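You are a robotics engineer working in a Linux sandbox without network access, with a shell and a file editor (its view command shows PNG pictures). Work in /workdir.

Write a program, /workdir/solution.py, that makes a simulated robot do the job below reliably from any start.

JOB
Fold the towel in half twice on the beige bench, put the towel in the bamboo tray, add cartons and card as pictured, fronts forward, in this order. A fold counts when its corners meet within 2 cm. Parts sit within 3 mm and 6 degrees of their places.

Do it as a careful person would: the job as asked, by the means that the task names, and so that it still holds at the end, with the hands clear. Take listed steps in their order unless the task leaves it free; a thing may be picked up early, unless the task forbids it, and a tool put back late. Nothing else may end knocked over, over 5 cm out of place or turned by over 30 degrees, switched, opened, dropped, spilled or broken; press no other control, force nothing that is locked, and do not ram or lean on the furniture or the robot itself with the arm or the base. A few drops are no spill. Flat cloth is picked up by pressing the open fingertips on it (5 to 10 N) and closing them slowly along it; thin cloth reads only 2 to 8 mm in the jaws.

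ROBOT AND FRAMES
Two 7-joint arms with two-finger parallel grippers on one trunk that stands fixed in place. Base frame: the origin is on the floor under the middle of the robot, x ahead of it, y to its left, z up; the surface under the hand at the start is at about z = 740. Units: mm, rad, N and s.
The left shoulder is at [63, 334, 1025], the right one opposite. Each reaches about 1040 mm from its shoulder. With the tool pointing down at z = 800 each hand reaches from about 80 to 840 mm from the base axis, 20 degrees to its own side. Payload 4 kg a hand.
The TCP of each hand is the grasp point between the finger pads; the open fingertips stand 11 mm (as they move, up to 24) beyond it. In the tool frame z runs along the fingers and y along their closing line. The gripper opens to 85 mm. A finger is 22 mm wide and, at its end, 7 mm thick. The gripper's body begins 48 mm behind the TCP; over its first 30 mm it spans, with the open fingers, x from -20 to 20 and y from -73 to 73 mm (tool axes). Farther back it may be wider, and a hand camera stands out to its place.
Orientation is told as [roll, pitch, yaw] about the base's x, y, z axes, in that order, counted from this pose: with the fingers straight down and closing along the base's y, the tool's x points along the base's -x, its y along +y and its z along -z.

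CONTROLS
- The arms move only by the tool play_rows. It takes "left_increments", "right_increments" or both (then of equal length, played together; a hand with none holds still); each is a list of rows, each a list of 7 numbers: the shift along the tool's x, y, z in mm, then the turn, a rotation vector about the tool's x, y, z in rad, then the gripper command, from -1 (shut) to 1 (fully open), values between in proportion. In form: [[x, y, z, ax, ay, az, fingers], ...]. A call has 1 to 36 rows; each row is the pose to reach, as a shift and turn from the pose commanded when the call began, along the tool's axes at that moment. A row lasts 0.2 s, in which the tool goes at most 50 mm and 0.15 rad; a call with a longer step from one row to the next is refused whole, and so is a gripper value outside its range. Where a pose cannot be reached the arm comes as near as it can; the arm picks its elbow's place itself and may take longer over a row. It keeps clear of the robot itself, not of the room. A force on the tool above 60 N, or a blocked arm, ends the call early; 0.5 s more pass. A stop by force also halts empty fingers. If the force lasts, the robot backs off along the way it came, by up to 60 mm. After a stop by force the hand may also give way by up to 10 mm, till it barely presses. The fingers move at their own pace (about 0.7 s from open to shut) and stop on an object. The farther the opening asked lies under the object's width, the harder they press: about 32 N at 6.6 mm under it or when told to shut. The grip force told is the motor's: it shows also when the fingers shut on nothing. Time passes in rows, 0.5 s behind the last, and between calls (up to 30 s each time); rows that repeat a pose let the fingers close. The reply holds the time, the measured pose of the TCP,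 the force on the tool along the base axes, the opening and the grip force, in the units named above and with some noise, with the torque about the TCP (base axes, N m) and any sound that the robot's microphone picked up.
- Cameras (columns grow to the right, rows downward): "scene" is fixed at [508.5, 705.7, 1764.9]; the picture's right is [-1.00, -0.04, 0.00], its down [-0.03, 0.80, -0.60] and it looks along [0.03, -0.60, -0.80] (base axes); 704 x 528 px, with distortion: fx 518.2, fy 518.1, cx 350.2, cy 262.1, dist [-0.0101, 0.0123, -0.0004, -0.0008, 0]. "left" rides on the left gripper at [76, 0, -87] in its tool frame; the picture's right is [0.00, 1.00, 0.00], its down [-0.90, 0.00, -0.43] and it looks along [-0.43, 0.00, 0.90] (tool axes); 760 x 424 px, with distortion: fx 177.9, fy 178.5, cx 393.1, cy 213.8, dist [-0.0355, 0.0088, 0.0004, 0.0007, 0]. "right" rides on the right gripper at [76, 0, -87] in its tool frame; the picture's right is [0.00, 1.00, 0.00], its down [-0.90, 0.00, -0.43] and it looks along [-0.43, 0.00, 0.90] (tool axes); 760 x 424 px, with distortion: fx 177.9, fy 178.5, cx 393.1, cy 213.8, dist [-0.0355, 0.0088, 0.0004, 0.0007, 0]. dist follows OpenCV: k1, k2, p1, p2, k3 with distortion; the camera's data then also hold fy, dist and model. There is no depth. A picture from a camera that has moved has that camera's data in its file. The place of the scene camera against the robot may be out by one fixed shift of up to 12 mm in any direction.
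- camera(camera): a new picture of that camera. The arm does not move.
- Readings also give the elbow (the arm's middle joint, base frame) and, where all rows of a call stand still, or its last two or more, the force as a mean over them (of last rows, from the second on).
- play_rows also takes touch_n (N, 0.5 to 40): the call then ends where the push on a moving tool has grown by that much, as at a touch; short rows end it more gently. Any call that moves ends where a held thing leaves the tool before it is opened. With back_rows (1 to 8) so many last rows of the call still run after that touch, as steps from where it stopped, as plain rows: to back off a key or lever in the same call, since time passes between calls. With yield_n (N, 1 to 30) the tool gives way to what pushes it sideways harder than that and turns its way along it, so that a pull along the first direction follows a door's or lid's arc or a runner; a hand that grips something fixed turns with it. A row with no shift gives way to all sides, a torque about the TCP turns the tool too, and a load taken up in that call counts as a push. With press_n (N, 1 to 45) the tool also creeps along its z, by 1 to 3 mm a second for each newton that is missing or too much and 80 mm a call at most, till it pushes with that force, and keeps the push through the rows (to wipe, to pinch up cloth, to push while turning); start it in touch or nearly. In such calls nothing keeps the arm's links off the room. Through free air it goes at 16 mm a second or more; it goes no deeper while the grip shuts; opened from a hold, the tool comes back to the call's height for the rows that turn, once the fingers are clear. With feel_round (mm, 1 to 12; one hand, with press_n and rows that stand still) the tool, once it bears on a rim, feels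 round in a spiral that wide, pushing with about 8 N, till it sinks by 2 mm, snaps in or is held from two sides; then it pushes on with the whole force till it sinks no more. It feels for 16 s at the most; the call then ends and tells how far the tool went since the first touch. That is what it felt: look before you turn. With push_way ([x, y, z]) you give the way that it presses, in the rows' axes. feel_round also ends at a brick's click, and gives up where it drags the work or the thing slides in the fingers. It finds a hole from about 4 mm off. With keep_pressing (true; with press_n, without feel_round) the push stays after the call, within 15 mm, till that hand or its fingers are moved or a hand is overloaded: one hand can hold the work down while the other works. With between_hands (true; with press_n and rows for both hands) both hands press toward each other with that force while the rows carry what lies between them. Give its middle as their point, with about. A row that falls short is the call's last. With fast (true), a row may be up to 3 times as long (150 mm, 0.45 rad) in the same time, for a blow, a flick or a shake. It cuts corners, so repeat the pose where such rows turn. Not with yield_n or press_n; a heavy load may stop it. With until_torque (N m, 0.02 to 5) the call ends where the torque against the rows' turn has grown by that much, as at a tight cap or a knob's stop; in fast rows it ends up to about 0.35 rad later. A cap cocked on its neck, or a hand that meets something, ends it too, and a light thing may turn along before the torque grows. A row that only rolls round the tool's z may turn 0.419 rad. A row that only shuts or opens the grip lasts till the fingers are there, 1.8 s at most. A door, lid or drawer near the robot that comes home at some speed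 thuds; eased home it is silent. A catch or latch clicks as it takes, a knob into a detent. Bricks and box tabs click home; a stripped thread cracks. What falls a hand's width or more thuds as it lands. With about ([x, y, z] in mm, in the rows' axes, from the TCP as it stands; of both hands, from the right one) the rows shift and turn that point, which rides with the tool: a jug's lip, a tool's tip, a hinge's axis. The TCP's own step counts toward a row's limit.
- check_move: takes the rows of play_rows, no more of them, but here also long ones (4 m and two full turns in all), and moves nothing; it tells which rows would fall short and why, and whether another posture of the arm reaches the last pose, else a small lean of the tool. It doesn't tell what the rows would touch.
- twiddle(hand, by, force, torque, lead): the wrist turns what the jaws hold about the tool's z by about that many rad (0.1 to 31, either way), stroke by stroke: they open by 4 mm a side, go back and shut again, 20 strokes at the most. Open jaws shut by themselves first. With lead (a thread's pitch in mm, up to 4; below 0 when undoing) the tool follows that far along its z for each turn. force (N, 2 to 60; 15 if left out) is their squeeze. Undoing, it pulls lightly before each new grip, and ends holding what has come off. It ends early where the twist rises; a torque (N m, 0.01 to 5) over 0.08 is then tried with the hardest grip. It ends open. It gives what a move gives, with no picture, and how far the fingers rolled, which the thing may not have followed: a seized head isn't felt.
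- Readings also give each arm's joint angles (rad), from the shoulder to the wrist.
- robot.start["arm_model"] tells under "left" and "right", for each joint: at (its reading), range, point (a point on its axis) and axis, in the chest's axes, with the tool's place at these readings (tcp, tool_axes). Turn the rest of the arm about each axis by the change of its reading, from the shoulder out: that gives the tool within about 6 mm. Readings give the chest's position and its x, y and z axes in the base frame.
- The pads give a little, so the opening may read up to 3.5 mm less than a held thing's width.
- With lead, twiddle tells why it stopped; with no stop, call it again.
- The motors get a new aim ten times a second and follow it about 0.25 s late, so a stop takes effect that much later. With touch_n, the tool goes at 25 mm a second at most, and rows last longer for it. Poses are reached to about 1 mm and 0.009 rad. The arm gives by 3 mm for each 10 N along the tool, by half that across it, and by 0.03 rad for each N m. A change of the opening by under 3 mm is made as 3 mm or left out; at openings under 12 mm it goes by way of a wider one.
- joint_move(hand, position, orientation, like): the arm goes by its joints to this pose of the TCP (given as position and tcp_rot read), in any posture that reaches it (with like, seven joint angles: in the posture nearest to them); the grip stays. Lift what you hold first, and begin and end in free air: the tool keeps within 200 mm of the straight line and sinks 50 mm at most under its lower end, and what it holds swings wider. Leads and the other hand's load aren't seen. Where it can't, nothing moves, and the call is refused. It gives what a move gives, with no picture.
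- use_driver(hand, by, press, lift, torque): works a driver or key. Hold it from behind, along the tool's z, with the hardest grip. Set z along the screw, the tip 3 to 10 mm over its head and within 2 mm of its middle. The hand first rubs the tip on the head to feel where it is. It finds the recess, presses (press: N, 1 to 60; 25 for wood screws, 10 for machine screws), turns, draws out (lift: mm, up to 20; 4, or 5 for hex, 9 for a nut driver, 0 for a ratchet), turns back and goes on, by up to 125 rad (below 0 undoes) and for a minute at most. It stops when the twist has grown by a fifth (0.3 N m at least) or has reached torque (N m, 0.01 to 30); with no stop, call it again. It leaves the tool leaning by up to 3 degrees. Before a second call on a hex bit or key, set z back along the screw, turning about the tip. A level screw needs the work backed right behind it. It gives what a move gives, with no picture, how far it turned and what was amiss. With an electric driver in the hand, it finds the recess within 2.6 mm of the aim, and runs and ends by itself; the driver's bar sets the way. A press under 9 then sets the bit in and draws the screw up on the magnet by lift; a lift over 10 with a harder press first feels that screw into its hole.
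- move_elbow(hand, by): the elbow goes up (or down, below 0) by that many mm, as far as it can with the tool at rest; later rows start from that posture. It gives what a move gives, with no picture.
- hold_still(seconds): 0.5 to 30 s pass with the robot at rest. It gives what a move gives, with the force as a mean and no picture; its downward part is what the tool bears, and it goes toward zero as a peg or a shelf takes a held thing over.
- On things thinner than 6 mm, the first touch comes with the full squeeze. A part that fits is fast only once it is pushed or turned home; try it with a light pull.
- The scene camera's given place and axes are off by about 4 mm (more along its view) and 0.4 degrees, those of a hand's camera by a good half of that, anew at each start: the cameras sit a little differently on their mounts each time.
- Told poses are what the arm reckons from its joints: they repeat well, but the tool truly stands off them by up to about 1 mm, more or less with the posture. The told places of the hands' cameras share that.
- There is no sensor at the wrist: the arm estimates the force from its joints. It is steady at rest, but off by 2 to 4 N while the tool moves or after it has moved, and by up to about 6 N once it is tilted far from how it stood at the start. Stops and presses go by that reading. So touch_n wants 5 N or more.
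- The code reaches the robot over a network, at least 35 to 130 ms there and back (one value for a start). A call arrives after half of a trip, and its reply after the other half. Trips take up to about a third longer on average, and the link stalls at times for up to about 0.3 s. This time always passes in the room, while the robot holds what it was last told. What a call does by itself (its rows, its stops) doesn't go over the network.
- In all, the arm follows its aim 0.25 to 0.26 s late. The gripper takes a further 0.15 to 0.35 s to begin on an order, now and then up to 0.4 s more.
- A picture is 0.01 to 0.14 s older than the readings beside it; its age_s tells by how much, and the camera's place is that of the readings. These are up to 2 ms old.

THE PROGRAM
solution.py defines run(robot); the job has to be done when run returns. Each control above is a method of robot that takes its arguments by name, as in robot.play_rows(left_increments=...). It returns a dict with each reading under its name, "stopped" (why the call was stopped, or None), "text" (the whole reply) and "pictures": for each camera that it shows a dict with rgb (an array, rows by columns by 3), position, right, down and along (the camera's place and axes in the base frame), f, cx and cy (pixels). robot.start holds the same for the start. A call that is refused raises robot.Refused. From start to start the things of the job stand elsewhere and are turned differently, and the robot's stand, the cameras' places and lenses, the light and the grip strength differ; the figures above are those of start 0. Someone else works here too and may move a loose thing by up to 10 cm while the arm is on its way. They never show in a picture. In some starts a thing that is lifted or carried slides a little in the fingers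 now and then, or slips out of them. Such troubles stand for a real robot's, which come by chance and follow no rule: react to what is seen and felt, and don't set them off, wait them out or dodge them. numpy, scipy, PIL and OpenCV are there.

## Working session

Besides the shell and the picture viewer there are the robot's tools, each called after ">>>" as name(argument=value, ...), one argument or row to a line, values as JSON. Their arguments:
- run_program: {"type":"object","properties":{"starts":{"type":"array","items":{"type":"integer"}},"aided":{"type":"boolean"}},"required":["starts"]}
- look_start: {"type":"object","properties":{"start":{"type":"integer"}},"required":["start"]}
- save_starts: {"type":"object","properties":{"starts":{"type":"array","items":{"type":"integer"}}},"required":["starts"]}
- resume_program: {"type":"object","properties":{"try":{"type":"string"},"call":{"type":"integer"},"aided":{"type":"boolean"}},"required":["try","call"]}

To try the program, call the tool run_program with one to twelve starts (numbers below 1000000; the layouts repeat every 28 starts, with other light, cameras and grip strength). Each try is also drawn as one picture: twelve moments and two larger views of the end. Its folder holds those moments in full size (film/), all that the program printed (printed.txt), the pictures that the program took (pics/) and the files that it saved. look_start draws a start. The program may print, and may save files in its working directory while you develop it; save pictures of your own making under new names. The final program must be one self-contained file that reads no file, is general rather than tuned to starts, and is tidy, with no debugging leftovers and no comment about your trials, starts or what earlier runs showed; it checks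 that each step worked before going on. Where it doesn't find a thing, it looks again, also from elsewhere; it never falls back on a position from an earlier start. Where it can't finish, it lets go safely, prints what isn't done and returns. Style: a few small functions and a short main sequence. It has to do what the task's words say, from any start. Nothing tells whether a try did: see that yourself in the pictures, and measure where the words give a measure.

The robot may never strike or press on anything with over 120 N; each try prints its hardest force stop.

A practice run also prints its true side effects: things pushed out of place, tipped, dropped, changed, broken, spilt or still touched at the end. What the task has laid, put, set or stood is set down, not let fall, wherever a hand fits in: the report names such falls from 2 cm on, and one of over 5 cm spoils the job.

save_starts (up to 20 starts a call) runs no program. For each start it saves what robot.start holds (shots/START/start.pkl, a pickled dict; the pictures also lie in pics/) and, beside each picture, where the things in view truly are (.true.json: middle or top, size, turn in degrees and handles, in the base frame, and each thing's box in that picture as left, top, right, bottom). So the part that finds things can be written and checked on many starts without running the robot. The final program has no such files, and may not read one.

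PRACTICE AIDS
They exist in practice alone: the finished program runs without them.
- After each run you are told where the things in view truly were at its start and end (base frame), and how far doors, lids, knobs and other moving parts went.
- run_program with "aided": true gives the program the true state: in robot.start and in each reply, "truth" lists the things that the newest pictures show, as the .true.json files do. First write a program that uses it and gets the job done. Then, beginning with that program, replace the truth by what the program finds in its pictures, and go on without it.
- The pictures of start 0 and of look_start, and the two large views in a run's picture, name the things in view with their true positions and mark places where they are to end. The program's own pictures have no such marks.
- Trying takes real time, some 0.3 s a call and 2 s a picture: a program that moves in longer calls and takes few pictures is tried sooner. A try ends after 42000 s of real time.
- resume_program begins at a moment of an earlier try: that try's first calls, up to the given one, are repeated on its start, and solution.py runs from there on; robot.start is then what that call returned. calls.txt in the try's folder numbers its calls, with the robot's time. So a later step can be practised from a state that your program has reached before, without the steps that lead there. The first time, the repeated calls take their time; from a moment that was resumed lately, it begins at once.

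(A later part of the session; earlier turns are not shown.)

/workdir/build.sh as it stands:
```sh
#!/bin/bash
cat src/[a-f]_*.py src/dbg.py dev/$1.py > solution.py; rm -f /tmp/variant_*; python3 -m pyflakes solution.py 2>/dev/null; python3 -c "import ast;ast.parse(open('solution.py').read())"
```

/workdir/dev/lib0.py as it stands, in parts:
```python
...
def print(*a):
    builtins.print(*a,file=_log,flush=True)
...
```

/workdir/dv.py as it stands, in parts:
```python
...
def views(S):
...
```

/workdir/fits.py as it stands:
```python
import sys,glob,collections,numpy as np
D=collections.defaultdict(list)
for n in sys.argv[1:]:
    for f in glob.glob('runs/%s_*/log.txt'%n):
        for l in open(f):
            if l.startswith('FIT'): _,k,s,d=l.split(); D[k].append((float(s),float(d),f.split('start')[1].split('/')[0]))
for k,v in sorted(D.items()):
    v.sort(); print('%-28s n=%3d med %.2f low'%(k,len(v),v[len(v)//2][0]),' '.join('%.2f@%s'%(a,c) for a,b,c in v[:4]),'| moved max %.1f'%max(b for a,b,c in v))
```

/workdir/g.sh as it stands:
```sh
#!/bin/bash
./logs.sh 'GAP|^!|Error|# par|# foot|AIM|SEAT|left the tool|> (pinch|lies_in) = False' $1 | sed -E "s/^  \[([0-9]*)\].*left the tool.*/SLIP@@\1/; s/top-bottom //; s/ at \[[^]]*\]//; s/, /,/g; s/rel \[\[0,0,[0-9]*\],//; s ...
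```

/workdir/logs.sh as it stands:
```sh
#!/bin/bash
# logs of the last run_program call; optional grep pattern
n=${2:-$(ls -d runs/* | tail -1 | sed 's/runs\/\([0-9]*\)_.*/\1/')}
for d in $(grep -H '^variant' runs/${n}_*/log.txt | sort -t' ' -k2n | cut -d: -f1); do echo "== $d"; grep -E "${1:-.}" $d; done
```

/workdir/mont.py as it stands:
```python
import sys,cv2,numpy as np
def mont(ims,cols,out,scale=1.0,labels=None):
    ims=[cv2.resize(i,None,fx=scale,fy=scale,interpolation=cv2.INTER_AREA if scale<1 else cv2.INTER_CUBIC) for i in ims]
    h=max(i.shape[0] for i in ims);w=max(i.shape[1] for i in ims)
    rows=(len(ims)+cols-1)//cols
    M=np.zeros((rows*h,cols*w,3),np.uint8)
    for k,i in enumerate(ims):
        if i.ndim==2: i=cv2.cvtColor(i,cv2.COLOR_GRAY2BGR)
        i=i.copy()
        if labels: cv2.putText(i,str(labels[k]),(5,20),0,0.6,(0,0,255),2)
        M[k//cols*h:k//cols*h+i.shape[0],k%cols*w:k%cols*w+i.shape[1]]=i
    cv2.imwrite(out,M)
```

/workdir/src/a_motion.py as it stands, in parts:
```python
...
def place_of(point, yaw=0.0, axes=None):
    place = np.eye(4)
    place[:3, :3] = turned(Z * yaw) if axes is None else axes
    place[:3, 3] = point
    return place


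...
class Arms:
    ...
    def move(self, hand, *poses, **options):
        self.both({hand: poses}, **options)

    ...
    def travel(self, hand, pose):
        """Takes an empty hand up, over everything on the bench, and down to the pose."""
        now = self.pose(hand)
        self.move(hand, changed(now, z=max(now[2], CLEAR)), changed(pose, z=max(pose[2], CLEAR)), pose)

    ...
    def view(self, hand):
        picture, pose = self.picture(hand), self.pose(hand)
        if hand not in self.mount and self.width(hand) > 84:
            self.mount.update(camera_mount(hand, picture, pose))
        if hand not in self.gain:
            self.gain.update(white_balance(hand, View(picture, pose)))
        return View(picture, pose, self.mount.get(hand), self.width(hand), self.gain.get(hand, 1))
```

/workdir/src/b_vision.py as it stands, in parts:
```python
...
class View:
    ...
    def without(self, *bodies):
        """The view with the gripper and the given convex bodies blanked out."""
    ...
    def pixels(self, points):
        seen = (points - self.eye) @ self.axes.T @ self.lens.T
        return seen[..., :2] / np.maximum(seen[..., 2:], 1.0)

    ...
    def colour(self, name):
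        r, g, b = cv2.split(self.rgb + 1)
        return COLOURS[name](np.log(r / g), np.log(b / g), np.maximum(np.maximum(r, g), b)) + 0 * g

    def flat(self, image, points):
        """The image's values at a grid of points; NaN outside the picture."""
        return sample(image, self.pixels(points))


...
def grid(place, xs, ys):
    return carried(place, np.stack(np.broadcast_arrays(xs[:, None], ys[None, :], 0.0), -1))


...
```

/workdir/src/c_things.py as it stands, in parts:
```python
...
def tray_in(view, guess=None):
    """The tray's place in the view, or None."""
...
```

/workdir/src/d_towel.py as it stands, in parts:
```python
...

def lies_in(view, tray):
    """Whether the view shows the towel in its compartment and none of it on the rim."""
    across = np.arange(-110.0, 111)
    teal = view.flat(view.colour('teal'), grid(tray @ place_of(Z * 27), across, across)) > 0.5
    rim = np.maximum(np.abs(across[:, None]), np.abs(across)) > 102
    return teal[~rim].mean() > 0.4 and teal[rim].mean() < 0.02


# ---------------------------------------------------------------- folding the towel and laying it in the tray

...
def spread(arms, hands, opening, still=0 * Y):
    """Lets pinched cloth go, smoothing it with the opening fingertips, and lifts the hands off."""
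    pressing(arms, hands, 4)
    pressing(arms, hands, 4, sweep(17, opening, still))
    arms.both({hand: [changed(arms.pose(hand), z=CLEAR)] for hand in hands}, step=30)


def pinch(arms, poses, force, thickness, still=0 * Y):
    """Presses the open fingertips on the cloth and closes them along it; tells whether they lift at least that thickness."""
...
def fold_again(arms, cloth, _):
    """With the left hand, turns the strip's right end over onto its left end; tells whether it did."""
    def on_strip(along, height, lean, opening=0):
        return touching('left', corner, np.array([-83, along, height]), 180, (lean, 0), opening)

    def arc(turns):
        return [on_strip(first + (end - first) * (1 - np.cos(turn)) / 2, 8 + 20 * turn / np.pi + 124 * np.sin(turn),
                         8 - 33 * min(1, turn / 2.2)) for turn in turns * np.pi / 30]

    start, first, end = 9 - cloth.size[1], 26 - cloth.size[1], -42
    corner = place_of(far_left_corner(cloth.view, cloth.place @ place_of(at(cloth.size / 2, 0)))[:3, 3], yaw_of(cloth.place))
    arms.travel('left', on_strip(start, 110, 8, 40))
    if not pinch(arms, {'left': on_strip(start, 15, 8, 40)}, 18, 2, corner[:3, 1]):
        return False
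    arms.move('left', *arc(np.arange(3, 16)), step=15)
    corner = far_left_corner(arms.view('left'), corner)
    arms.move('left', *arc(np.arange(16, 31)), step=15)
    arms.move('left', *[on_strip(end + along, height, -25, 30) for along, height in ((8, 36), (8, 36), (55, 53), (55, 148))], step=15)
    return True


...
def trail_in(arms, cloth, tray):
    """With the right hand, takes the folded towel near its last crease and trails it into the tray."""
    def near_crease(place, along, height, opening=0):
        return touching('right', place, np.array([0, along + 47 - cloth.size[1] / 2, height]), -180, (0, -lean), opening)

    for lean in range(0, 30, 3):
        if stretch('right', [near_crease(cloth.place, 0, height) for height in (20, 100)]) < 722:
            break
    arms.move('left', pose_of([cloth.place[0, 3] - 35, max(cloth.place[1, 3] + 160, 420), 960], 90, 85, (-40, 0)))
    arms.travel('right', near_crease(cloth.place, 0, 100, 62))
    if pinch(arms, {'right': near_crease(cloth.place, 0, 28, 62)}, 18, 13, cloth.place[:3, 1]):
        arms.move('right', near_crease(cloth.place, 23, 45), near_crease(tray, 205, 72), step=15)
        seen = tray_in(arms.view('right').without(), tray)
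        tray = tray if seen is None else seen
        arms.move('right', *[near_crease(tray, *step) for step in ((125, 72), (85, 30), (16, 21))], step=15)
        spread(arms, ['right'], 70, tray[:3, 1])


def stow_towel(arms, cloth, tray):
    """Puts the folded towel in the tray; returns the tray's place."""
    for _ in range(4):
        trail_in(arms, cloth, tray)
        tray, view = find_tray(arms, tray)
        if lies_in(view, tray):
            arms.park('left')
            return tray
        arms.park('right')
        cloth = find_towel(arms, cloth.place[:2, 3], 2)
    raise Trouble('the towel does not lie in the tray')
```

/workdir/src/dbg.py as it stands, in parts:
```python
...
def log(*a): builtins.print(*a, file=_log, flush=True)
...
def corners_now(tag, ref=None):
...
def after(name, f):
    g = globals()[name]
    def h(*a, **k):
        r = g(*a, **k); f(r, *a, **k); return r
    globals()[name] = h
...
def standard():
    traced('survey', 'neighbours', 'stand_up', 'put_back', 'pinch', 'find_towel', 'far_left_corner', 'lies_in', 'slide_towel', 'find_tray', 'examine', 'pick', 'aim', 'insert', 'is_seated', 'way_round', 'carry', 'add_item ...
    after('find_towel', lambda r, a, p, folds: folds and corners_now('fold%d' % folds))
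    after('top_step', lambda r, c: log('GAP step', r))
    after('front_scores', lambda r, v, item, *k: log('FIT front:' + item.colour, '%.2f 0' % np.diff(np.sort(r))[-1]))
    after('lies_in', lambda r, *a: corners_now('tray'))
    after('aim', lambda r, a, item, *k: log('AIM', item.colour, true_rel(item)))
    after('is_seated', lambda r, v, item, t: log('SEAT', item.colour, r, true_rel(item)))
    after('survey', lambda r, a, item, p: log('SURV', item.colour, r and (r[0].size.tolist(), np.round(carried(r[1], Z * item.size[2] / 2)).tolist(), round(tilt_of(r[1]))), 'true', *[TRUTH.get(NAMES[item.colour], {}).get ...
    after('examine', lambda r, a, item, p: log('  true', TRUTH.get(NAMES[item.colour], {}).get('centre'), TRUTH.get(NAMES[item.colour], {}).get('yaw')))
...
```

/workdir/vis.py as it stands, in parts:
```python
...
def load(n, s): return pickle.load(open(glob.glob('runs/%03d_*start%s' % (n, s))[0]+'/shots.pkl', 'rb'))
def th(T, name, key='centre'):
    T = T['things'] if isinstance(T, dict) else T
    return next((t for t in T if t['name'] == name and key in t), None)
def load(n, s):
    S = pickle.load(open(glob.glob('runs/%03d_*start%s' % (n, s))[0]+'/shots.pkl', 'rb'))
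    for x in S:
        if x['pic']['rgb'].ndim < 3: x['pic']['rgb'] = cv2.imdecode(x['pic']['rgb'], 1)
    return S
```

```bash
cd /workdir && cat > t_z.py <<'E'
import glob,pickle,numpy as np
from multiprocessing import Pool
def one(d):
    try: S=pickle.load(open(d+'/shots.pkl','rb'))
    except Exception: return []
    last={}; out=[]; L=open(d+'/log.txt').read()
    for k,x in enumerate(S):
        T=x['truth']; T=T.get('things',[]) if isinstance(T,dict) else (T or [])
        for t in T:
            if 'centre' not in t: continue
            c=np.array(t['centre'],float); nm=t['name']
            if nm in last and nm not in('new bud box','lane divider') and np.linalg.norm((c-last[nm][0])[:2])>12 and abs(c[2]-last[nm][0][2])<1.5 and 'probe' not in x['tag'] and 'DROP' not in L:
                if nm=='towel' and 'slide_towel' in L and c[2]<745 and 'find_towel' in x['tag']: pass
                elif nm=='towel' and 'WORM' in L or (nm=='towel' and last[nm][1]==x['tag'] and c[2]>750): pass
                elif not any(w in x['tag'] for w in('aim','carry','insert')): out.append((d[5:],nm,k,last[nm][1],x['tag'],c[2],(c-last[nm][0])[:2].tolist()))
            last[nm]=(c,x['tag'])
    return out
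D=sorted(glob.glob('runs/0[2-4]*')); print(len(D))
for r in sum(Pool(6).map(one,D),[]): print(*r)
E
python3 t_z.py | cut -c1-150 | head -40; cat runs/047_start640/printed.txt | head
```

```text
250
020_start14 towel 4 view:find_towel view:find_towel 743.0 [-84.0, -20.0]
022_start14 towel 4 view:find_towel view:find_towel 743.0 [-84.0, -20.0]
022_start15 towel 18 view:find_towel pinch3 753.0 [7.0, -12.0]
023_start14 towel 4 view:find_towel view:find_towel 743.0 [-84.0, -20.0]
023_start6 towel 8 arc1 arc3 753.0 [8.0, 58.0]
026_start2 towel 3 view:find_towel view:find_towel 743.0 [-39.0, -38.0]
028_start2 towel 16 probe view:lookout 759.0 [-4.0, 15.0]
028_start2 towel 19 probe view:lookout 764.0 [-1.0, -12.0]
028_start2 towel 22 probe view:lookout 761.0 [-2.0, -13.0]
028_start5 towel 11 probe view:lookout 758.0 [-3.0, 12.0]
033_start568 header card 21 view:insert view:lookout 841.0 [-7.0, -24.0]
033_start568 card rest 21 view:insert view:lookout 755.0 [-3.0, -22.0]
039_start568 small cream carton 6 view:pick view:lookout 785.0 [-15.0, 73.0]
```

```bash
cd /workdir && python3 - <<'E'
def sub(f,a,b):
    s=open(f).read(); assert s.count(a)==1,(f,a); open(f,'w').write(s.replace(a,b))
f='src/d_towel.py'
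s=open(f).read(); i=s.index('def lies_in('); j=s.index('# ---------------------------------------------------------------- folding the towel')
s=s[:i]+'''def lies_in(view, place, height, size):
    """Whether the view shows the towel inside a rectangle at that height over the place, and none of it just outside."""
    xs, ys = (np.arange(-side / 2 - 8, side / 2 + 8) for side in size)
    teal = view.flat(view.colour('teal'), grid(place @ place_of(Z * height), xs, ys)) > 0.5
    rim = (np.abs(xs[:, None]) > size[0] / 2) | (np.abs(ys) > size[1] / 2)
    return teal[~rim].mean() > 0.2 and teal[rim].mean() < 0.03


'''+s[j:]
open(f,'w').write(s)
sub(f,"""    arms.travel('left', on_strip(start, 110, 8, 40))
""","""    arms.travel('left', on_strip(start, 110, 8, 40))
    if not lies_in(arms.view('left'), cloth.place, 10, cloth.size + 24):
        return False
""")
sub(f,"""    if pinch(arms, {'right': near_crease(cloth.place, 0, 28, 62)}, 18, 13, cloth.place[:3, 1]):
        arms.move('right', near_crease(cloth.place, 23, 45), near_crease(tray, 205, 72), step=15)
        seen = tray_in(arms.view('right').without(), tray)
        tray = tray if seen is None else seen
        arms.move('right', *[near_crease(tray, *step) for step in ((125, 72), (85, 30), (16, 21))], step=15)
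        spread(arms, ['right'], 70, tray[:3, 1])
""","""    if not lies_in(arms.view('right'), cloth.place, 18, cloth.size + 24):
        return
    if not pinch(arms, {'right': near_crease(cloth.place, 0, 28, 62)}, 18, 13, cloth.place[:3, 1]):
        return
    arms.move('right', near_crease(cloth.place, 23, 45), near_crease(tray, 205, 72), step=15)
    seen = tray_in(arms.view('right').without(), tray)
    tray = tray if seen is None else seen
    arms.move('right', *[near_crease(tray, *step) for step in ((125, 72), (85, 30), (16, 21))], step=15)
    spread(arms, ['right'], 70, tray[:3, 1])
""")
sub(f,"if lies_in(view, tray):","if lies_in(view, tray, 27, (204, 204)):")
sub('src/dbg.py',"    after('lies_in', lambda r, *a: corners_now('tray'))","""    def _lies(r, view, place, height, size):
        out = []
        for less in (0, 8):
            sz = np.array(size) - less
            xs, ys = (np.arange(-side / 2 - 8, side / 2 + 8) for side in sz)
            teal = view.flat(view.colour('teal'), grid(place @ place_of(Z * height), xs, ys)) > 0.5
            rim = (np.abs(xs[:, None]) > sz[0] / 2) | (np.abs(ys) > sz[1] / 2)
            out += [teal[~rim].mean(), teal[rim].mean()]
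        log('FIT lies%d' % height, '%.2f %.1f' % (out[0], out[1] * 100)); log('FIT lies%d-8' % height, '%.2f %.1f' % (out[2], out[3] * 100))
        if height == 27: corners_now('tray')
    after('lies_in', _lies)""")
E
./build.sh full
```

```text
(no output)
```

>>> run_program(
  starts=[645,646,647,648,649,650,651,652,653,654,655,656],
  aided=true,
)

```text
start 645: the program ran to its end; ended at 260 s after 143 calls; force stops 0; side effects: none; picture: runs/048_start645/film.png
truly, at the start (base frame, mm): towel middle [524.0, 121.0, 743.0], its own corners [[333.0, 235.0, 745.0], [408.0, -69.0, 743.0], [716.0, 9.0, 743.0], [640.0, 312.0, 743.0]], 100% lying open; beige bench top [715.0, -30.0, 740.0], turned -90.0 degrees; bamboo tray top [473.0, -252.0, 745.0], turned -90.0 degrees; price card middle [403.0, -424.0, 776.0], turned 172.0 degrees; small cream carton middle [722.0, -379.0, 785.0], turned 31.0 degrees; large wash carton middle [497.0, -431.0, 807.0], turned 138.0 degrees; header card middle [715.0, -689.0, 841.0], turned 0.0 degrees; price card rest middle [403.0, -424.0, 751.0], turned 172.0 degrees; lane divider middle [715.0, -730.0, 798.0], turned 0.0 degrees; card rest middle [715.0, -710.0, 755.0], turned 0.0 degrees; bamboo tray middle [494.0, -252.0, 755.0], turned -90.0 degrees; new bud box middle [630.0, -835.0, 778.0], turned -86.0 degrees; new bud box middle [718.0, -835.0, 778.0], turned 93.0 degrees
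truly, at the end (base frame, mm): towel middle [472.0, -252.0, 757.0], its own corners [[543.0, -175.0, 748.0], [548.0, -186.0, 767.0], [548.0, -172.0, 759.0], [549.0, -172.0, 753.0]], 26% lying open; beige bench top [715.0, -30.0, 740.0], turned -90.0 degrees; bamboo tray top [474.0, -252.0, 745.0], turned -90.0 degrees; price card middle [356.0, -253.0, 777.0], turned -90.0 degrees; small cream carton middle [611.0, -210.0, 791.0], turned -90.0 degrees; large wash carton middle [612.0, -302.0, 813.0], turned -90.0 degrees; price card rest middle [403.0, -424.0, 751.0], turned 170.0 degrees; bamboo tray middle [494.0, -252.0, 755.0], turned -90.0 degrees; header card middle [715.0, -689.0, 841.0], turned 0.0 degrees

start 646: the program ran to its end; ended at 260 s after 149 calls; force stops 0; side effects: none; picture: runs/048_start646/film.png
truly, at the start (base frame, mm): towel middle [651.0, 139.0, 743.0], its own corners [[453.0, 239.0, 745.0], [549.0, -59.0, 743.0], [851.0, 40.0, 743.0], [753.0, 337.0, 743.0]], 100% lying open; beige bench top [815.0, -30.0, 740.0], turned -90.0 degrees; bamboo tray top [573.0, -252.0, 745.0], turned -90.0 degrees; price card middle [493.0, -417.0, 776.0], turned -179.0 degrees; small cream carton middle [596.0, -431.0, 785.0], turned 150.0 degrees; large wash carton middle [499.0, -487.0, 807.0], turned -133.0 degrees; price card rest middle [493.0, -418.0, 751.0], turned -179.0 degrees; bamboo tray middle [594.0, -252.0, 755.0], turned -90.0 degrees
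truly, at the end (base frame, mm): towel middle [572.0, -253.0, 758.0], its own corners [[644.0, -181.0, 748.0], [646.0, -185.0, 767.0], [643.0, -171.0, 759.0], [649.0, -173.0, 753.0]], 25% lying open; bamboo tray top [573.0, -252.0, 745.0], turned -90.0 degrees; price card middle [454.0, -253.0, 777.0], turned -90.0 degrees; large wash carton middle [710.0, -302.0, 813.0], turned -89.0 degrees; price card rest middle [493.0, -418.0, 751.0], turned -180.0 degrees; bamboo tray middle [593.0, -252.0, 755.0], turned -90.0 degrees

start 647: the program ran to its end; ended at 246 s after 141 calls; force stops 0; side effects: none; picture: runs/048_start647/film.png
truly, at the start (base frame, mm): towel middle [526.0, 126.0, 743.0], its own corners [[338.0, 245.0, 745.0], [405.0, -61.0, 743.0], [715.0, 9.0, 743.0], [647.0, 314.0, 743.0]], 100% lying open; beige bench top [715.0, -30.0, 740.0], turned -90.0 degrees; bamboo tray top [473.0, -252.0, 745.0], turned -90.0 degrees; price card middle [388.0, -424.0, 776.0], turned 162.0 degrees; small cream carton middle [663.0, -411.0, 785.0], turned 87.0 degrees; large wash carton middle [511.0, -423.0, 807.0], turned 144.0 degrees; price card rest middle [388.0, -424.0, 751.0], turned 162.0 degrees; bamboo tray middle [494.0, -252.0, 755.0], turned -90.0 degrees; header card middle [715.0, -689.0, 841.0], turned 0.0 degrees
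truly, at the end (base frame, mm): towel middle [474.0, -251.0, 758.0], its own corners [[543.0, -174.0, 748.0], [550.0, -187.0, 766.0], [549.0, -173.0, 759.0], [550.0, -174.0, 753.0]], 25% lying open; bamboo tray top [473.0, -253.0, 745.0], turned -90.0 degrees; price card middle [354.0, -254.0, 777.0], turned -90.0 degrees; small cream carton middle [610.0, -210.0, 791.0], turned -90.0 degrees; large wash carton middle [611.0, -303.0, 813.0], turned -90.0 degrees; price card rest middle [387.0, -425.0, 751.0], turned 164.0 degrees; bamboo tray middle [494.0, -253.0, 755.0], turned -90.0 degrees; header card middle [715.0, -689.0, 841.0], turned 0.0 degrees

start 648: the program ran to its end; ended at 258 s after 150 calls; force stops 0; side effects: none; picture: runs/048_start648/film.png
truly, at the start (base frame, mm): towel middle [578.0, 143.0, 743.0], its own corners [[384.0, 252.0, 745.0], [468.0, -51.0, 743.0], [772.0, 36.0, 747.0], [688.0, 337.0, 743.0]], 100% lying open; beige bench top [715.0, 20.0, 740.0], turned -90.0 degrees; bamboo tray top [473.0, -202.0, 745.0], turned -90.0 degrees; price card middle [404.0, -374.0, 776.0], turned -147.0 degrees; small cream carton middle [732.0, -422.0, 785.0], turned -94.0 degrees; large wash carton middle [579.0, -371.0, 807.0], turned -95.0 degrees; bamboo tray middle [494.0, -202.0, 755.0], turned -90.0 degrees; price card rest middle [404.0, -374.0, 751.0], turned -147.0 degrees
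truly, at the end (base frame, mm): towel middle [473.0, -200.0, 758.0], its own corners [[546.0, -127.0, 748.0], [546.0, -133.0, 766.0], [549.0, -122.0, 759.0], [552.0, -123.0, 753.0]], 25% lying open; beige bench top [715.0, 20.0, 740.0], turned -90.0 degrees; bamboo tray top [473.0, -202.0, 745.0], turned -90.0 degrees; small cream carton middle [610.0, -160.0, 791.0], turned -90.0 degrees; large wash carton middle [611.0, -252.0, 813.0], turned -90.0 degrees; price card rest middle [403.0, -374.0, 751.0], turned -146.0 degrees; header card middle [715.0, -639.0, 841.0], turned 0.0 degrees; bamboo tray middle [493.0, -202.0, 755.0], turned -90.0 degrees; lane divider middle [715.0, -680.0, 798.0], turned 0.0 degrees

start 649: the program ran to its end; ended at 254 s after 147 calls; force stops 0; side effects: none; picture: runs/048_start649/film.png
truly, at the start (base frame, mm): towel middle [650.0, 209.0, 743.0], its own corners [[480.0, 353.0, 745.0], [505.0, 40.0, 743.0], [822.0, 67.0, 743.0], [795.0, 379.0, 743.0]], 100% lying open; beige bench top [865.0, 20.0, 740.0], turned -90.0 degrees; bamboo tray top [623.0, -202.0, 745.0], turned -90.0 degrees; price card middle [555.0, -375.0, 776.0], turned 157.0 degrees; small cream carton middle [759.0, -373.0, 785.0], turned 21.0 degrees; large wash carton middle [654.0, -386.0, 807.0], turned -5.0 degrees; price card rest middle [555.0, -375.0, 751.0], turned 157.0 degrees; bamboo tray middle [644.0, -202.0, 755.0], turned -90.0 degrees; header card middle [865.0, -639.0, 841.0], turned 0.0 degrees
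truly, at the end (base frame, mm): towel middle [620.0, -199.0, 761.0], its own corners [[691.0, -131.0, 748.0], [697.0, -134.0, 767.0], [695.0, -123.0, 759.0], [699.0, -130.0, 753.0]], 22% lying open; beige bench top [865.0, 20.0, 740.0], turned -90.0 degrees; price card middle [506.0, -203.0, 777.0], turned -90.0 degrees; small cream carton middle [759.0, -159.0, 791.0], turned -90.0 degrees; large wash carton middle [761.0, -252.0, 813.0], turned -90.0 degrees; price card rest middle [555.0, -374.0, 751.0], turned 158.0 degrees

start 650: the program ran to its end; ended at 230 s after 140 calls; force stops 0; side effects: none; picture: runs/048_start650/film.png
truly, at the start (base frame, mm): towel middle [623.0, 165.0, 743.0], its own corners [[454.0, 309.0, 745.0], [478.0, -4.0, 743.0], [795.0, 23.0, 743.0], [768.0, 335.0, 743.0]], 100% lying open; beige bench top [765.0, 20.0, 740.0], turned -90.0 degrees; bamboo tray top [523.0, -202.0, 745.0], turned -90.0 degrees; price card middle [552.0, -389.0, 776.0], turned 165.0 degrees; small cream carton middle [698.0, -366.0, 785.0], turned -73.0 degrees; large wash carton middle [422.0, -434.0, 807.0], turned -178.0 degrees; price card rest middle [552.0, -389.0, 751.0], turned 165.0 degrees; bamboo tray middle [544.0, -202.0, 755.0], turned -90.0 degrees; header card middle [765.0, -639.0, 841.0], turned 0.0 degrees; lane divider middle [765.0, -680.0, 798.0], turned 0.0 degrees
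truly, at the end (base frame, mm): towel middle [525.0, -196.0, 759.0], its own corners [[595.0, -111.0, 748.0], [600.0, -134.0, 766.0], [601.0, -122.0, 759.0], [603.0, -123.0, 753.0]], 26% lying open; beige bench top [765.0, 20.0, 740.0], turned -90.0 degrees; price card middle [404.0, -203.0, 777.0], turned -90.0 degrees; small cream carton middle [659.0, -159.0, 791.0], turned -90.0 degrees; large wash carton middle [660.0, -251.0, 813.0], turned -90.0 degrees; price card rest middle [552.0, -388.0, 751.0], turned 166.0 degrees; header card middle [765.0, -639.0, 841.0], turned 0.0 degrees; bamboo tray middle [544.0, -202.0, 755.0], turned -90.0 degrees

start 651: the program ran to its end; ended at 256 s after 153 calls; force stops 0; side effects: none; picture: runs/048_start651/film.png
truly, at the start (base frame, mm): towel middle [504.0, 204.0, 743.0], its own corners [[318.0, 326.0, 745.0], [381.0, 18.0, 743.0], [692.0, 84.0, 743.0], [627.0, 390.0, 743.0]], 100% lying open; beige bench top [665.0, 20.0, 740.0], turned -90.0 degrees; bamboo tray top [423.0, -202.0, 745.0], turned -90.0 degrees; price card middle [328.0, -382.0, 776.0], turned -167.0 degrees; small cream carton middle [472.0, -424.0, 785.0], turned -136.0 degrees; large wash carton middle [609.0, -399.0, 807.0], turned -103.0 degrees; price card rest middle [328.0, -382.0, 751.0], turned -167.0 degrees; header card middle [665.0, -639.0, 841.0], turned 0.0 degrees; bamboo tray middle [444.0, -202.0, 755.0], turned -90.0 degrees; lane divider middle [665.0, -680.0, 798.0], turned 0.0 degrees; card rest middle [665.0, -660.0, 755.0], turned 0.0 degrees; leaflet middle [865.0, -66.0, 873.0], turned -78.0 degrees
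truly, at the end (base frame, mm): towel middle [424.0, -202.0, 758.0], its own corners [[496.0, -127.0, 748.0], [497.0, -135.0, 767.0], [495.0, -121.0, 759.0], [500.0, -122.0, 753.0]], 25% lying open; beige bench top [665.0, 20.0, 740.0], turned -90.0 degrees; price card middle [306.0, -201.0, 777.0], turned -90.0 degrees; small cream carton middle [560.0, -160.0, 791.0], turned -90.0 degrees; large wash carton middle [561.0, -252.0, 813.0], turned -90.0 degrees; price card rest middle [328.0, -382.0, 751.0], turned -165.0 degrees; header card middle [665.0, -639.0, 841.0], turned 0.0 degrees; lane divider middle [665.0, -680.0, 798.0], turned 0.0 degrees; card rest middle [665.0, -660.0, 755.0], turned 0.0 degrees; bamboo tray middle [444.0, -202.0, 755.0], turned -90.0 degrees; new bud box middle [580.0, -785.0, 778.0], turned -86.0 degrees

start 652: the program ran to its end; ended at 234 s after 138 calls; force stops 0; side effects: none; picture: runs/048_start652/film.png
truly, at the start (base frame, mm): towel middle [609.0, 125.0, 743.0], its own corners [[422.0, 245.0, 745.0], [487.0, -62.0, 743.0], [798.0, 6.0, 743.0], [731.0, 312.0, 743.0]], 100% lying open; beige bench top [765.0, -30.0, 740.0], turned -90.0 degrees; bamboo tray top [523.0, -252.0, 745.0], turned -90.0 degrees; price card middle [487.0, -408.0, 776.0], turned 180.0 degrees; small cream carton middle [753.0, -346.0, 785.0], turned -110.0 degrees; large wash carton middle [617.0, -409.0, 807.0], turned -164.0 degrees
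truly, at the end (base frame, mm): towel middle [523.0, -253.0, 759.0], its own corners [[596.0, -178.0, 748.0], [591.0, -185.0, 767.0], [594.0, -173.0, 760.0], [601.0, -176.0, 753.0]], 25% lying open; beige bench top [765.0, -30.0, 740.0], turned -90.0 degrees; bamboo tray top [523.0, -252.0, 745.0], turned -90.0 degrees; price card middle [404.0, -252.0, 777.0], turned -90.0 degrees; small cream carton middle [660.0, -210.0, 791.0], turned -90.0 degrees; large wash carton middle [660.0, -302.0, 813.0], turned -90.0 degrees; price card rest middle [487.0, -407.0, 751.0], turned -179.0 degrees; bamboo tray middle [543.0, -252.0, 755.0], turned -90.0 degrees

start 653: the program ran to its end; ended at 279 s after 162 calls; force stops 0; side effects: none; picture: runs/048_start653/film.png
truly, at the start (base frame, mm): towel middle [494.0, 117.0, 743.0], its own corners [[324.0, 260.0, 745.0], [350.0, -53.0, 743.0], [667.0, -24.0, 743.0], [638.0, 288.0, 743.0]], 100% lying open; beige bench top [665.0, -80.0, 740.0], turned -90.0 degrees; bamboo tray top [423.0, -302.0, 745.0], turned -90.0 degrees; price card middle [330.0, -455.0, 776.0], turned -166.0 degrees; small cream carton middle [513.0, -485.0, 785.0], turned -134.0 degrees; large wash carton middle [638.0, -426.0, 807.0], turned 122.0 degrees; price card rest middle [330.0, -455.0, 751.0], turned -166.0 degrees; bamboo tray middle [444.0, -302.0, 755.0], turned -90.0 degrees; header card middle [665.0, -739.0, 841.0], turned 0.0 degrees
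truly, at the end (base frame, mm): towel middle [425.0, -299.0, 760.0], its own corners [[498.0, -231.0, 748.0], [497.0, -233.0, 767.0], [498.0, -223.0, 759.0], [503.0, -225.0, 753.0]], 23% lying open; beige bench top [665.0, -80.0, 740.0], turned -90.0 degrees; bamboo tray top [423.0, -302.0, 745.0], turned -90.0 degrees; price card middle [306.0, -303.0, 777.0], turned -90.0 degrees; small cream carton middle [561.0, -259.0, 791.0], turned -90.0 degrees; large wash carton middle [561.0, -352.0, 813.0], turned -90.0 degrees; price card rest middle [330.0, -455.0, 751.0], turned -167.0 degrees; bamboo tray middle [444.0, -302.0, 755.0], turned -90.0 degrees; header card middle [665.0, -739.0, 841.0], turned 0.0 degrees

start 654: the program ran to its end; ended at 283 s after 161 calls; force stops 0; side effects: none; picture: runs/048_start654/film.png
truly, at the start (base frame, mm): towel middle [507.0, 238.0, 743.0], its own corners [[329.0, 371.0, 745.0], [373.0, 60.0, 743.0], [687.0, 107.0, 743.0], [641.0, 416.0, 743.0]], 100% lying open; beige bench top [665.0, 120.0, 740.0], turned -90.0 degrees; bamboo tray top [423.0, -102.0, 745.0], turned -90.0 degrees; price card middle [335.0, -291.0, 776.0], turned 174.0 degrees; small cream carton middle [667.0, -275.0, 785.0], turned 3.0 degrees; large wash carton middle [585.0, -337.0, 807.0], turned 108.0 degrees; bamboo tray middle [444.0, -102.0, 755.0], turned -90.0 degrees; price card rest middle [335.0, -291.0, 751.0], turned 174.0 degrees; header card middle [665.0, -539.0, 841.0], turned 0.0 degrees
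truly, at the end (base frame, mm): towel middle [421.0, -103.0, 761.0], its own corners [[486.0, -27.0, 748.0], [489.0, -31.0, 768.0], [485.0, -21.0, 759.0], [491.0, -25.0, 753.0]], 22% lying open; beige bench top [665.0, 120.0, 740.0], turned -90.0 degrees; small cream carton middle [559.0, -59.0, 791.0], turned -90.0 degrees; large wash carton middle [560.0, -151.0, 813.0], turned -90.0 degrees; header card middle [665.0, -539.0, 841.0], turned 0.0 degrees; price card rest middle [335.0, -292.0, 751.0], turned 173.0 degrees; new bud box middle [580.0, -685.0, 778.0], turned -86.0 degrees; lane divider middle [665.0, -580.0, 798.0], turned 0.0 degrees; card rest middle [665.0, -560.0, 755.0], turned 0.0 degrees; new bud box middle [668.0, -685.0, 778.0], turned 93.0 degrees

start 655: the program ran to its end; ended at 229 s after 132 calls; force stops 0; side effects: none; picture: runs/048_start655/film.png
truly, at the start (base frame, mm): towel middle [515.0, 68.0, 743.0], its own corners [[356.0, 223.0, 745.0], [359.0, -91.0, 743.0], [677.0, -85.0, 743.0], [672.0, 227.0, 743.0]], 100% lying open; beige bench top [715.0, -80.0, 740.0], turned -90.0 degrees; bamboo tray top [473.0, -302.0, 745.0], turned -90.0 degrees; price card middle [369.0, -469.0, 776.0], turned 176.0 degrees; small cream carton middle [708.0, -384.0, 785.0], turned 146.0 degrees; large wash carton middle [447.0, -531.0, 807.0], turned -180.0 degrees; price card rest middle [369.0, -469.0, 751.0], turned 176.0 degrees; header card middle [715.0, -739.0, 841.0], turned 0.0 degrees; bamboo tray middle [494.0, -302.0, 755.0], turned -90.0 degrees; lane divider middle [715.0, -780.0, 798.0], turned 0.0 degrees; card rest middle [715.0, -760.0, 755.0], turned 0.0 degrees; new bud box middle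 [630.0, -885.0, 778.0], turned -86.0 degrees
truly, at the end (base frame, mm): towel middle [473.0, -301.0, 758.0], its own corners [[542.0, -222.0, 748.0], [543.0, -230.0, 767.0], [540.0, -217.0, 760.0], [544.0, -217.0, 753.0]], 25% lying open; bamboo tray top [473.0, -302.0, 745.0], turned -90.0 degrees; price card middle [354.0, -301.0, 777.0], turned -90.0 degrees; small cream carton middle [609.0, -259.0, 791.0], turned -90.0 degrees; large wash carton middle [611.0, -350.0, 813.0], turned -90.0 degrees; price card rest middle [369.0, -468.0, 751.0], turned 177.0 degrees; bamboo tray middle [494.0, -302.0, 755.0], turned -90.0 degrees; header card middle [715.0, -739.0, 841.0], turned 0.0 degrees

start 656: the program ran to its end; ended at 241 s after 134 calls; force stops 0; side effects: none; picture: runs/048_start656/film.png
truly, at the start (base frame, mm): towel middle [493.0, 146.0, 743.0], its own corners [[363.0, 326.0, 745.0], [312.0, 16.0, 743.0], [627.0, -33.0, 743.0], [675.0, 276.0, 743.0]], 100% lying open; beige bench top [665.0, -30.0, 740.0], turned -90.0 degrees; bamboo tray top [423.0, -252.0, 745.0], turned -90.0 degrees; price card middle [341.0, -418.0, 776.0], turned -166.0 degrees; small cream carton middle [630.0, -483.0, 785.0], turned 64.0 degrees; large wash carton middle [448.0, -439.0, 807.0], turned 95.0 degrees; price card rest middle [341.0, -418.0, 751.0], turned -166.0 degrees; bamboo tray middle [444.0, -252.0, 755.0], turned -90.0 degrees; header card middle [665.0, -689.0, 841.0], turned 0.0 degrees
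truly, at the end (base frame, mm): towel middle [425.0, -251.0, 759.0], its own corners [[496.0, -178.0, 748.0], [497.0, -184.0, 767.0], [498.0, -172.0, 759.0], [501.0, -175.0, 753.0]], 24% lying open; beige bench top [665.0, -30.0, 740.0], turned -90.0 degrees; bamboo tray top [423.0, -252.0, 745.0], turned -90.0 degrees; price card middle [305.0, -253.0, 777.0], turned -90.0 degrees; small cream carton middle [560.0, -210.0, 791.0], turned -90.0 degrees; large wash carton middle [561.0, -302.0, 813.0], turned -90.0 degrees; price card rest middle [341.0, -417.0, 751.0], turned -166.0 degrees; header card middle [665.0, -689.0, 841.0], turned 0.0 degrees; bamboo tray middle [444.0, -252.0, 755.0], turned -90.0 degrees; card rest middle [665.0, -710.0, 755.0], turned 0.0 degrees
```

```bash
cd /workdir && ./g.sh 048 | sed -E 's/(step [0-9]+ )\1+/\1/g; s/ tilt [01] / /g'; python3 fits.py 048 | grep -E 'lies|yellow|aim |mount|front'
```

```text
654 1 [4,8,7] [6,7,5] fold2 18 [2,7,24],[-8,16,15],[6,8,8] step 7 tray 11 [2,-4,28],[-2,6,19],[4,2,13] ! carry the blue carton is not seen in the fingers SEAT blue False [24,-185,-6] yaw 109 b[0,2,46] yaw -89 OK[0,2,0] p[0,1,46] OK[-1,2,1] y[-1,-1,45] OK[2,0,1] tilt 2 
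651 1 [7,8,7] [4,8,5] fold2 15 [2,-5,22],[-3,9,14],[4,7,8] step 13 tray 14 [1,-8,27],[-1,6,19],[4,5,13] b[1,1,46] OK[1,1,0] SLIP_174 ! carry stopped in row 5 (right hand): the held thing left the tool; the commanded pose is now the measured one SEAT pink False [-83,-254,-5] yaw -157 p[1,2,47] OK[0,1,1] y[1,1,42] OK[1,2,1] 
649 1 [4,7,7] [8,7,4] fold2 15 [9,1,25],[0,13,15],[8,6,7] step 10 tray 11 [6,-3,27],[4,8,19],[8,1,13] b[1,2,46] OK[1,1,0] p[-2,2,46] OK[-1,2,1] y[0,1,46] OK[1,0,1] tilt 3 
650 1 [5,8,7] [6,7,5] fold2 11 [3,1,21],[-1,11,15],[6,7,8] step 6 tray 24 [5,-23,26],[6,-11,19],[8,-12,13] b[-1,1,48] OK[0,2,0] p[-1,1,47] OK[-1,2,1] y[0,1,39] OK[-1,0,1] tilt 2 
647 1 [3,6,7] [6,7,5] fold2 13 [6,-6,21],[3,7,14],[6,7,8] step 13 tray 15 [7,-13,26],[7,1,19],[8,1,13] b[0,2,44] OK[0,0,0] p[0,0,47] OK[0,1,1] y[0,-1,45] OK[-1,0,1] tilt 3 
646 1 [5,9,7] [5,8,5] fold2 16 [3,-5,21],[-3,10,14],[5,9,8] step 14 tray 14 [1,-4,27],[-1,10,19],[4,8,13] b[2,2,46] yaw -89 OK[0,1,0] yaw -89 p[0,1,45] OK[0,1,1] y[-1,-1,46] OK[0,0,1] 
652 1 [5,5,7] [6,5,5] fold2 14 [-6,0,22],[-2,11,15],[7,5,8] step 12 tray 13 [-5,-7,27],[-1,5,20],[5,2,13] b[1,2,46] OK[0,1,0] p[-1,1,46] OK[0,1,1] y[-1,1,45] OK[0,1,1] 
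655 1 [5,7,7] [4,7,5] fold2 13 [0,-5,22],[-3,8,14],[4,7,8] step 13 tray 13 [1,-8,27],[-2,5,20],[2,5,13] b[0,3,44] OK[1,3,0] p[0,2,45] OK[-1,2,1] y[0,2,45] OK[-1,2,1] tilt 2 
653 1 [3,9,7] [4,7,5] fold2 10 [2,1,22],[-3,10,14],[5,7,8] step 8 tray 10 [-1,-2,27],[0,8,19],[5,6,13] ! carry the blue carton has slid in the fingers SEAT blue False [77,-74,-6] yaw 122 b[0,1,46] OK[0,1,0] p[0,1,45] OK[0,2,1] y[0,0,46] OK[1,0,1] 
645 1 [5,6,7] [7,7,5] fold2 14 [5,-8,22],[4,6,14],[7,6,8] step 14 tray 15 [6,-11,27],[5,4,19],[6,3,13] b[1,2,44] OK[2,1,0] p[0,1,43] OK[1,1,1] y[0,0,48] OK[1,0,1] 
648 1 [8,8,7] [4,8,5] fold2 14 [-1,-5,22],[-1,8,14],[4,8,8] step 15 fold2 10 [0,-1,22],[0,8,14],[5,8,8] step 10 tray 12 [0,-6,27],[4,5,19],[6,4,13] b[0,2,46] OK[1,1,0] p[-1,1,45] OK[0,1,1] y[0,0,46] OK[2,0,1] tilt 3 
656 1 [6,7,7] [5,6,5] fold2 10 [4,1,23],[-1,10,14],[5,6,8] step 9 tray 12 [1,-6,27],[2,6,19],[5,3,13] b[0,2,46] OK[1,1,0] p[0,2,47] OK[0,1,1] y[0,0,46] OK[0,0,1] 
camera_mount                 n= 24 med 0.88 low 0.76@653 0.76@654 0.81@645 0.82@653 | moved max 7.1
front:blue                   n= 14 med 0.17 low 0.11@654 0.13@656 0.14@653 0.15@651 | moved max 0.0
front:pink                   n= 13 med 0.24 low 0.21@649 0.21@651 0.21@655 0.22@651 | moved max 0.0
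front:yellow                 n= 12 med 0.12 low 0.12@645 0.12@646 0.12@647 0.12@648 | moved max 0.0
is_seated:yellow             n= 12 med 0.78 low 0.73@656 0.75@651 0.75@648 0.76@652 | moved max 2.9
lies10                       n= 12 med 0.64 low 0.63@646 0.63@655 0.64@647 0.64@648 | moved max 0.0
lies10-8                     n= 12 med 0.68 low 0.67@646 0.67@655 0.68@647 0.68@648 | moved max 0.0
lies18                       n= 12 med 0.59 low 0.55@649 0.58@646 0.58@656 0.59@647 | moved max 0.0
lies18-8                     n= 12 med 0.65 low 0.60@649 0.63@646 0.63@656 0.64@647 | moved max 0.2
lies27                       n= 12 med 0.48 low 0.42@649 0.43@654 0.44@653 0.46@656 | moved max 0.0
lies27-8                     n= 12 med 0.52 low 0.46@649 0.46@654 0.47@653 0.50@656 | moved max 0.0
pick:yellow                  n= 12 med 0.64 low 0.49@655 0.60@645 0.60@650 0.61@652 | moved max 2.5
standing:yellow              n= 12 med 0.92 low 0.81@656 0.84@653 0.87@652 0.89@646 | moved max 1.3
tray_in:aim                  n=116 med 0.89 low 0.59@650 0.60@649 0.60@645 0.61@656 | moved max 10.0
```

```bash
cd /workdir && for s in 650 656; do awk '/> fold_towel/{p=1} p{print} /stow_towel/{exit}' runs/048_start$s/log.txt | grep -v -E 'FIT|step' | sed -E 's/ ff=[0-9.]*//g; s/ q7.*//; s/ e=\[[^]]*\]//' | cut -c1-120; done; python3 - <<'E'
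from dv import *
ims=[]
for s in (650,656):
    S=load(48,s); views(S); ks=[k for k,x in enumerate(S) if 'trail_in' in x['tag']]; row=[]
    for k in [ks[0]-1]+ks+[ks[-1]+1]:
        x=S[k]; t=th(x['truth'],'towel'); print(s,k,x['tag'],t['own_corners'],np.round(x['pose']['right'][:3]))
        uv=x['v'].pixels(np.array(t['centre'],float)); x0=int(np.clip(uv[0]-130,0,500)); y0=int(np.clip(uv[1]-130,0,164))
        row.append(np.nan_to_num(x['v'].rgb[y0:y0+260,x0:x0+260,::-1]).clip(0,255).astype('u1'))
    ims.append(np.hstack(row))
cv2.imwrite('v/a.png',cv2.resize(np.vstack(ims),None,fx=1.4,fy=1.4,interpolation=cv2.INTER_CUBIC))
E
```

```text
> fold_towel = <492.0,245.8,740.0|0.0>[163.0,164.0]
  [98] l [457,420,961,90,-40,-1] F=[1.2,1.2,0.2] w=84.8
  [102] r [492,210,855,-180,0,0] F=[-0.4,0.8,-1.2] w=63.3
  pic 10 right view:trail_in
> lies_in = True
  [103] r [492,211,785,-180,0,0] F=[-1.5,-0.9,-0.9] w=63.3
  [106] r [493,214,767,-180,1,0] F=[-0.9,1.6,10.5] w=62.4
  [108] r [494,214,765,-180,0,-1] F=[-0.4,0.7,17.0] w=64.7
  [112] r [496,238,773,-180,1,-1] F=[-1.9,-3.8,24.4] w=17.9
  [113] r [493,235,777,-180,0,0] F=[1.0,0.8,3.4] w=16.5
> pinch = True
  [118] r [520,-34,833,-180,0,0] F=[-1.2,-0.5,-2.0] w=16.5
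  pic 11 right view:trail_in
  [122] r [523,-222,786,-179,0,0] F=[-1.1,1.0,0.3] w=16.0
  [123] r [523,-222,782,-179,0,0] F=[-2.6,-0.6,2.7] w=16.0
  [127] r [523,-249,775,-179,0,0] F=[0.1,0.7,2.8] w=71.1
  [128] r [523,-249,915,-179,0,0] F=[1.4,1.0,0.7] w=70.3
  [132] r [542,-262,969,-90,0,0] F=[-1.0,-0.2,-1.5] w=84.3
  pic 12 right view:lookout
> find_tray = (<520.4,-202.3,739.7|0.0>,)
> lies_in = True
GAP tray 24 rel [[0, 0, 8], [5, -23, 26], [6, -11, 19], [8, -12, 13]] top 784.0
  [134] l [401,541,1041,90,-40,0] F=[0.0,2.1,-0.3] w=84.8
> stow_towel = <520.4,-202.3,739.7|0.0>
> fold_towel = <447.0,245.8,740.0|0.0>[163.0,168.0]
  [98] l [412,420,961,90,-40,0] F=[1.1,-1.8,0.7] w=85.2
  [103] r [447,209,855,-180,0,0] F=[1.3,-0.6,-0.1] w=63.3
  pic 10 right view:trail_in
> lies_in = True
  [104] r [447,209,786,-180,0,0] F=[2.4,-2.0,0.4] w=63.3
  [106] r [448,211,769,-180,1,0] F=[1.5,-1.8,11.0] w=62.4
  [108] r [448,212,767,-180,1,0] F=[0.8,-0.8,16.0] w=63.3
  [111] r [450,233,774,-180,1,-1] F=[2.1,-3.7,17.8] w=15.9
  [112] r [447,232,782,-180,0,0] F=[1.5,-1.0,-0.2] w=15.6
> pinch = True
  [118] r [423,-83,835,-180,0,0] F=[2.6,0.4,-1.2] w=15.6
  pic 11 right view:trail_in
  [122] r [425,-274,785,-180,0,0] F=[1.8,-0.7,-0.6] w=15.6
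  [123] r [426,-274,782,-180,0,0] F=[0.6,-0.8,4.5] w=15.3
  [126] r [425,-300,776,-179,0,0] F=[2.4,1.7,1.2] w=70.8
  [128] r [425,-301,915,-179,0,0] F=[2.1,-0.4,-2.2] w=70.5
  [132] r [443,-312,970,-90,0,0] F=[2.4,0.4,-1.0] w=85.2
  pic 12 right view:lookout
> find_tray = (<422.4,-252.1,739.4|0.2>,)
> lies_in = True
GAP tray 12 rel [[0, 0, 8], [1, -6, 27], [2, 6, 19], [5, 3, 13]] top 782.0
  [134] l [400,540,1040,90,-40,0] F=[0.3,-1.8,1.5] w=85.2
> stow_towel = <422.4,-252.1,739.4|0.2>
650 9 view:find_towel [[564.0, 319.0, 743.0], [567.0, 320.0, 761.0], [563.0, 330.0, 755.0], [570.0, 326.0, 748.0]] [ 401. -500. 1040.]
650 10 view:trail_in [[564.0, 319.0, 743.0], [567.0, 320.0, 761.0], [563.0, 330.0, 755.0], [570.0, 326.0, 748.0]] [492. 210. 855.]
650 11 view:trail_in [[597.0, 27.0, 743.0], [600.0, 31.0, 759.0], [597.0, 39.0, 752.0], [603.0, 34.0, 747.0]] [520. -34. 833.]
650 12 view:lookout [[595.0, -111.0, 748.0], [600.0, -134.0, 766.0], [601.0, -122.0, 759.0], [603.0, -123.0, 753.0]] [ 542. -262.  969.]
656 9 view:find_towel [[518.0, 319.0, 743.0], [522.0, 320.0, 763.0], [517.0, 329.0, 754.0], [523.0, 325.0, 748.0]] [ 400. -500. 1040.]
656 10 view:trail_in [[518.0, 319.0, 743.0], [522.0, 320.0, 763.0], [517.0, 329.0, 754.0], [523.0, 325.0, 748.0]] [447. 209. 855.]
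656 11 view:trail_in [[500.0, -27.0, 743.0], [503.0, -21.0, 760.0], [502.0, -14.0, 751.0], [505.0, -20.0, 746.0]] [423. -83. 835.]
656 12 view:lookout [[496.0, -178.0, 748.0], [497.0, -184.0, 767.0], [498.0, -172.0, 759.0], [501.0, -175.0, 753.0]] [ 443. -312.  970.]
```

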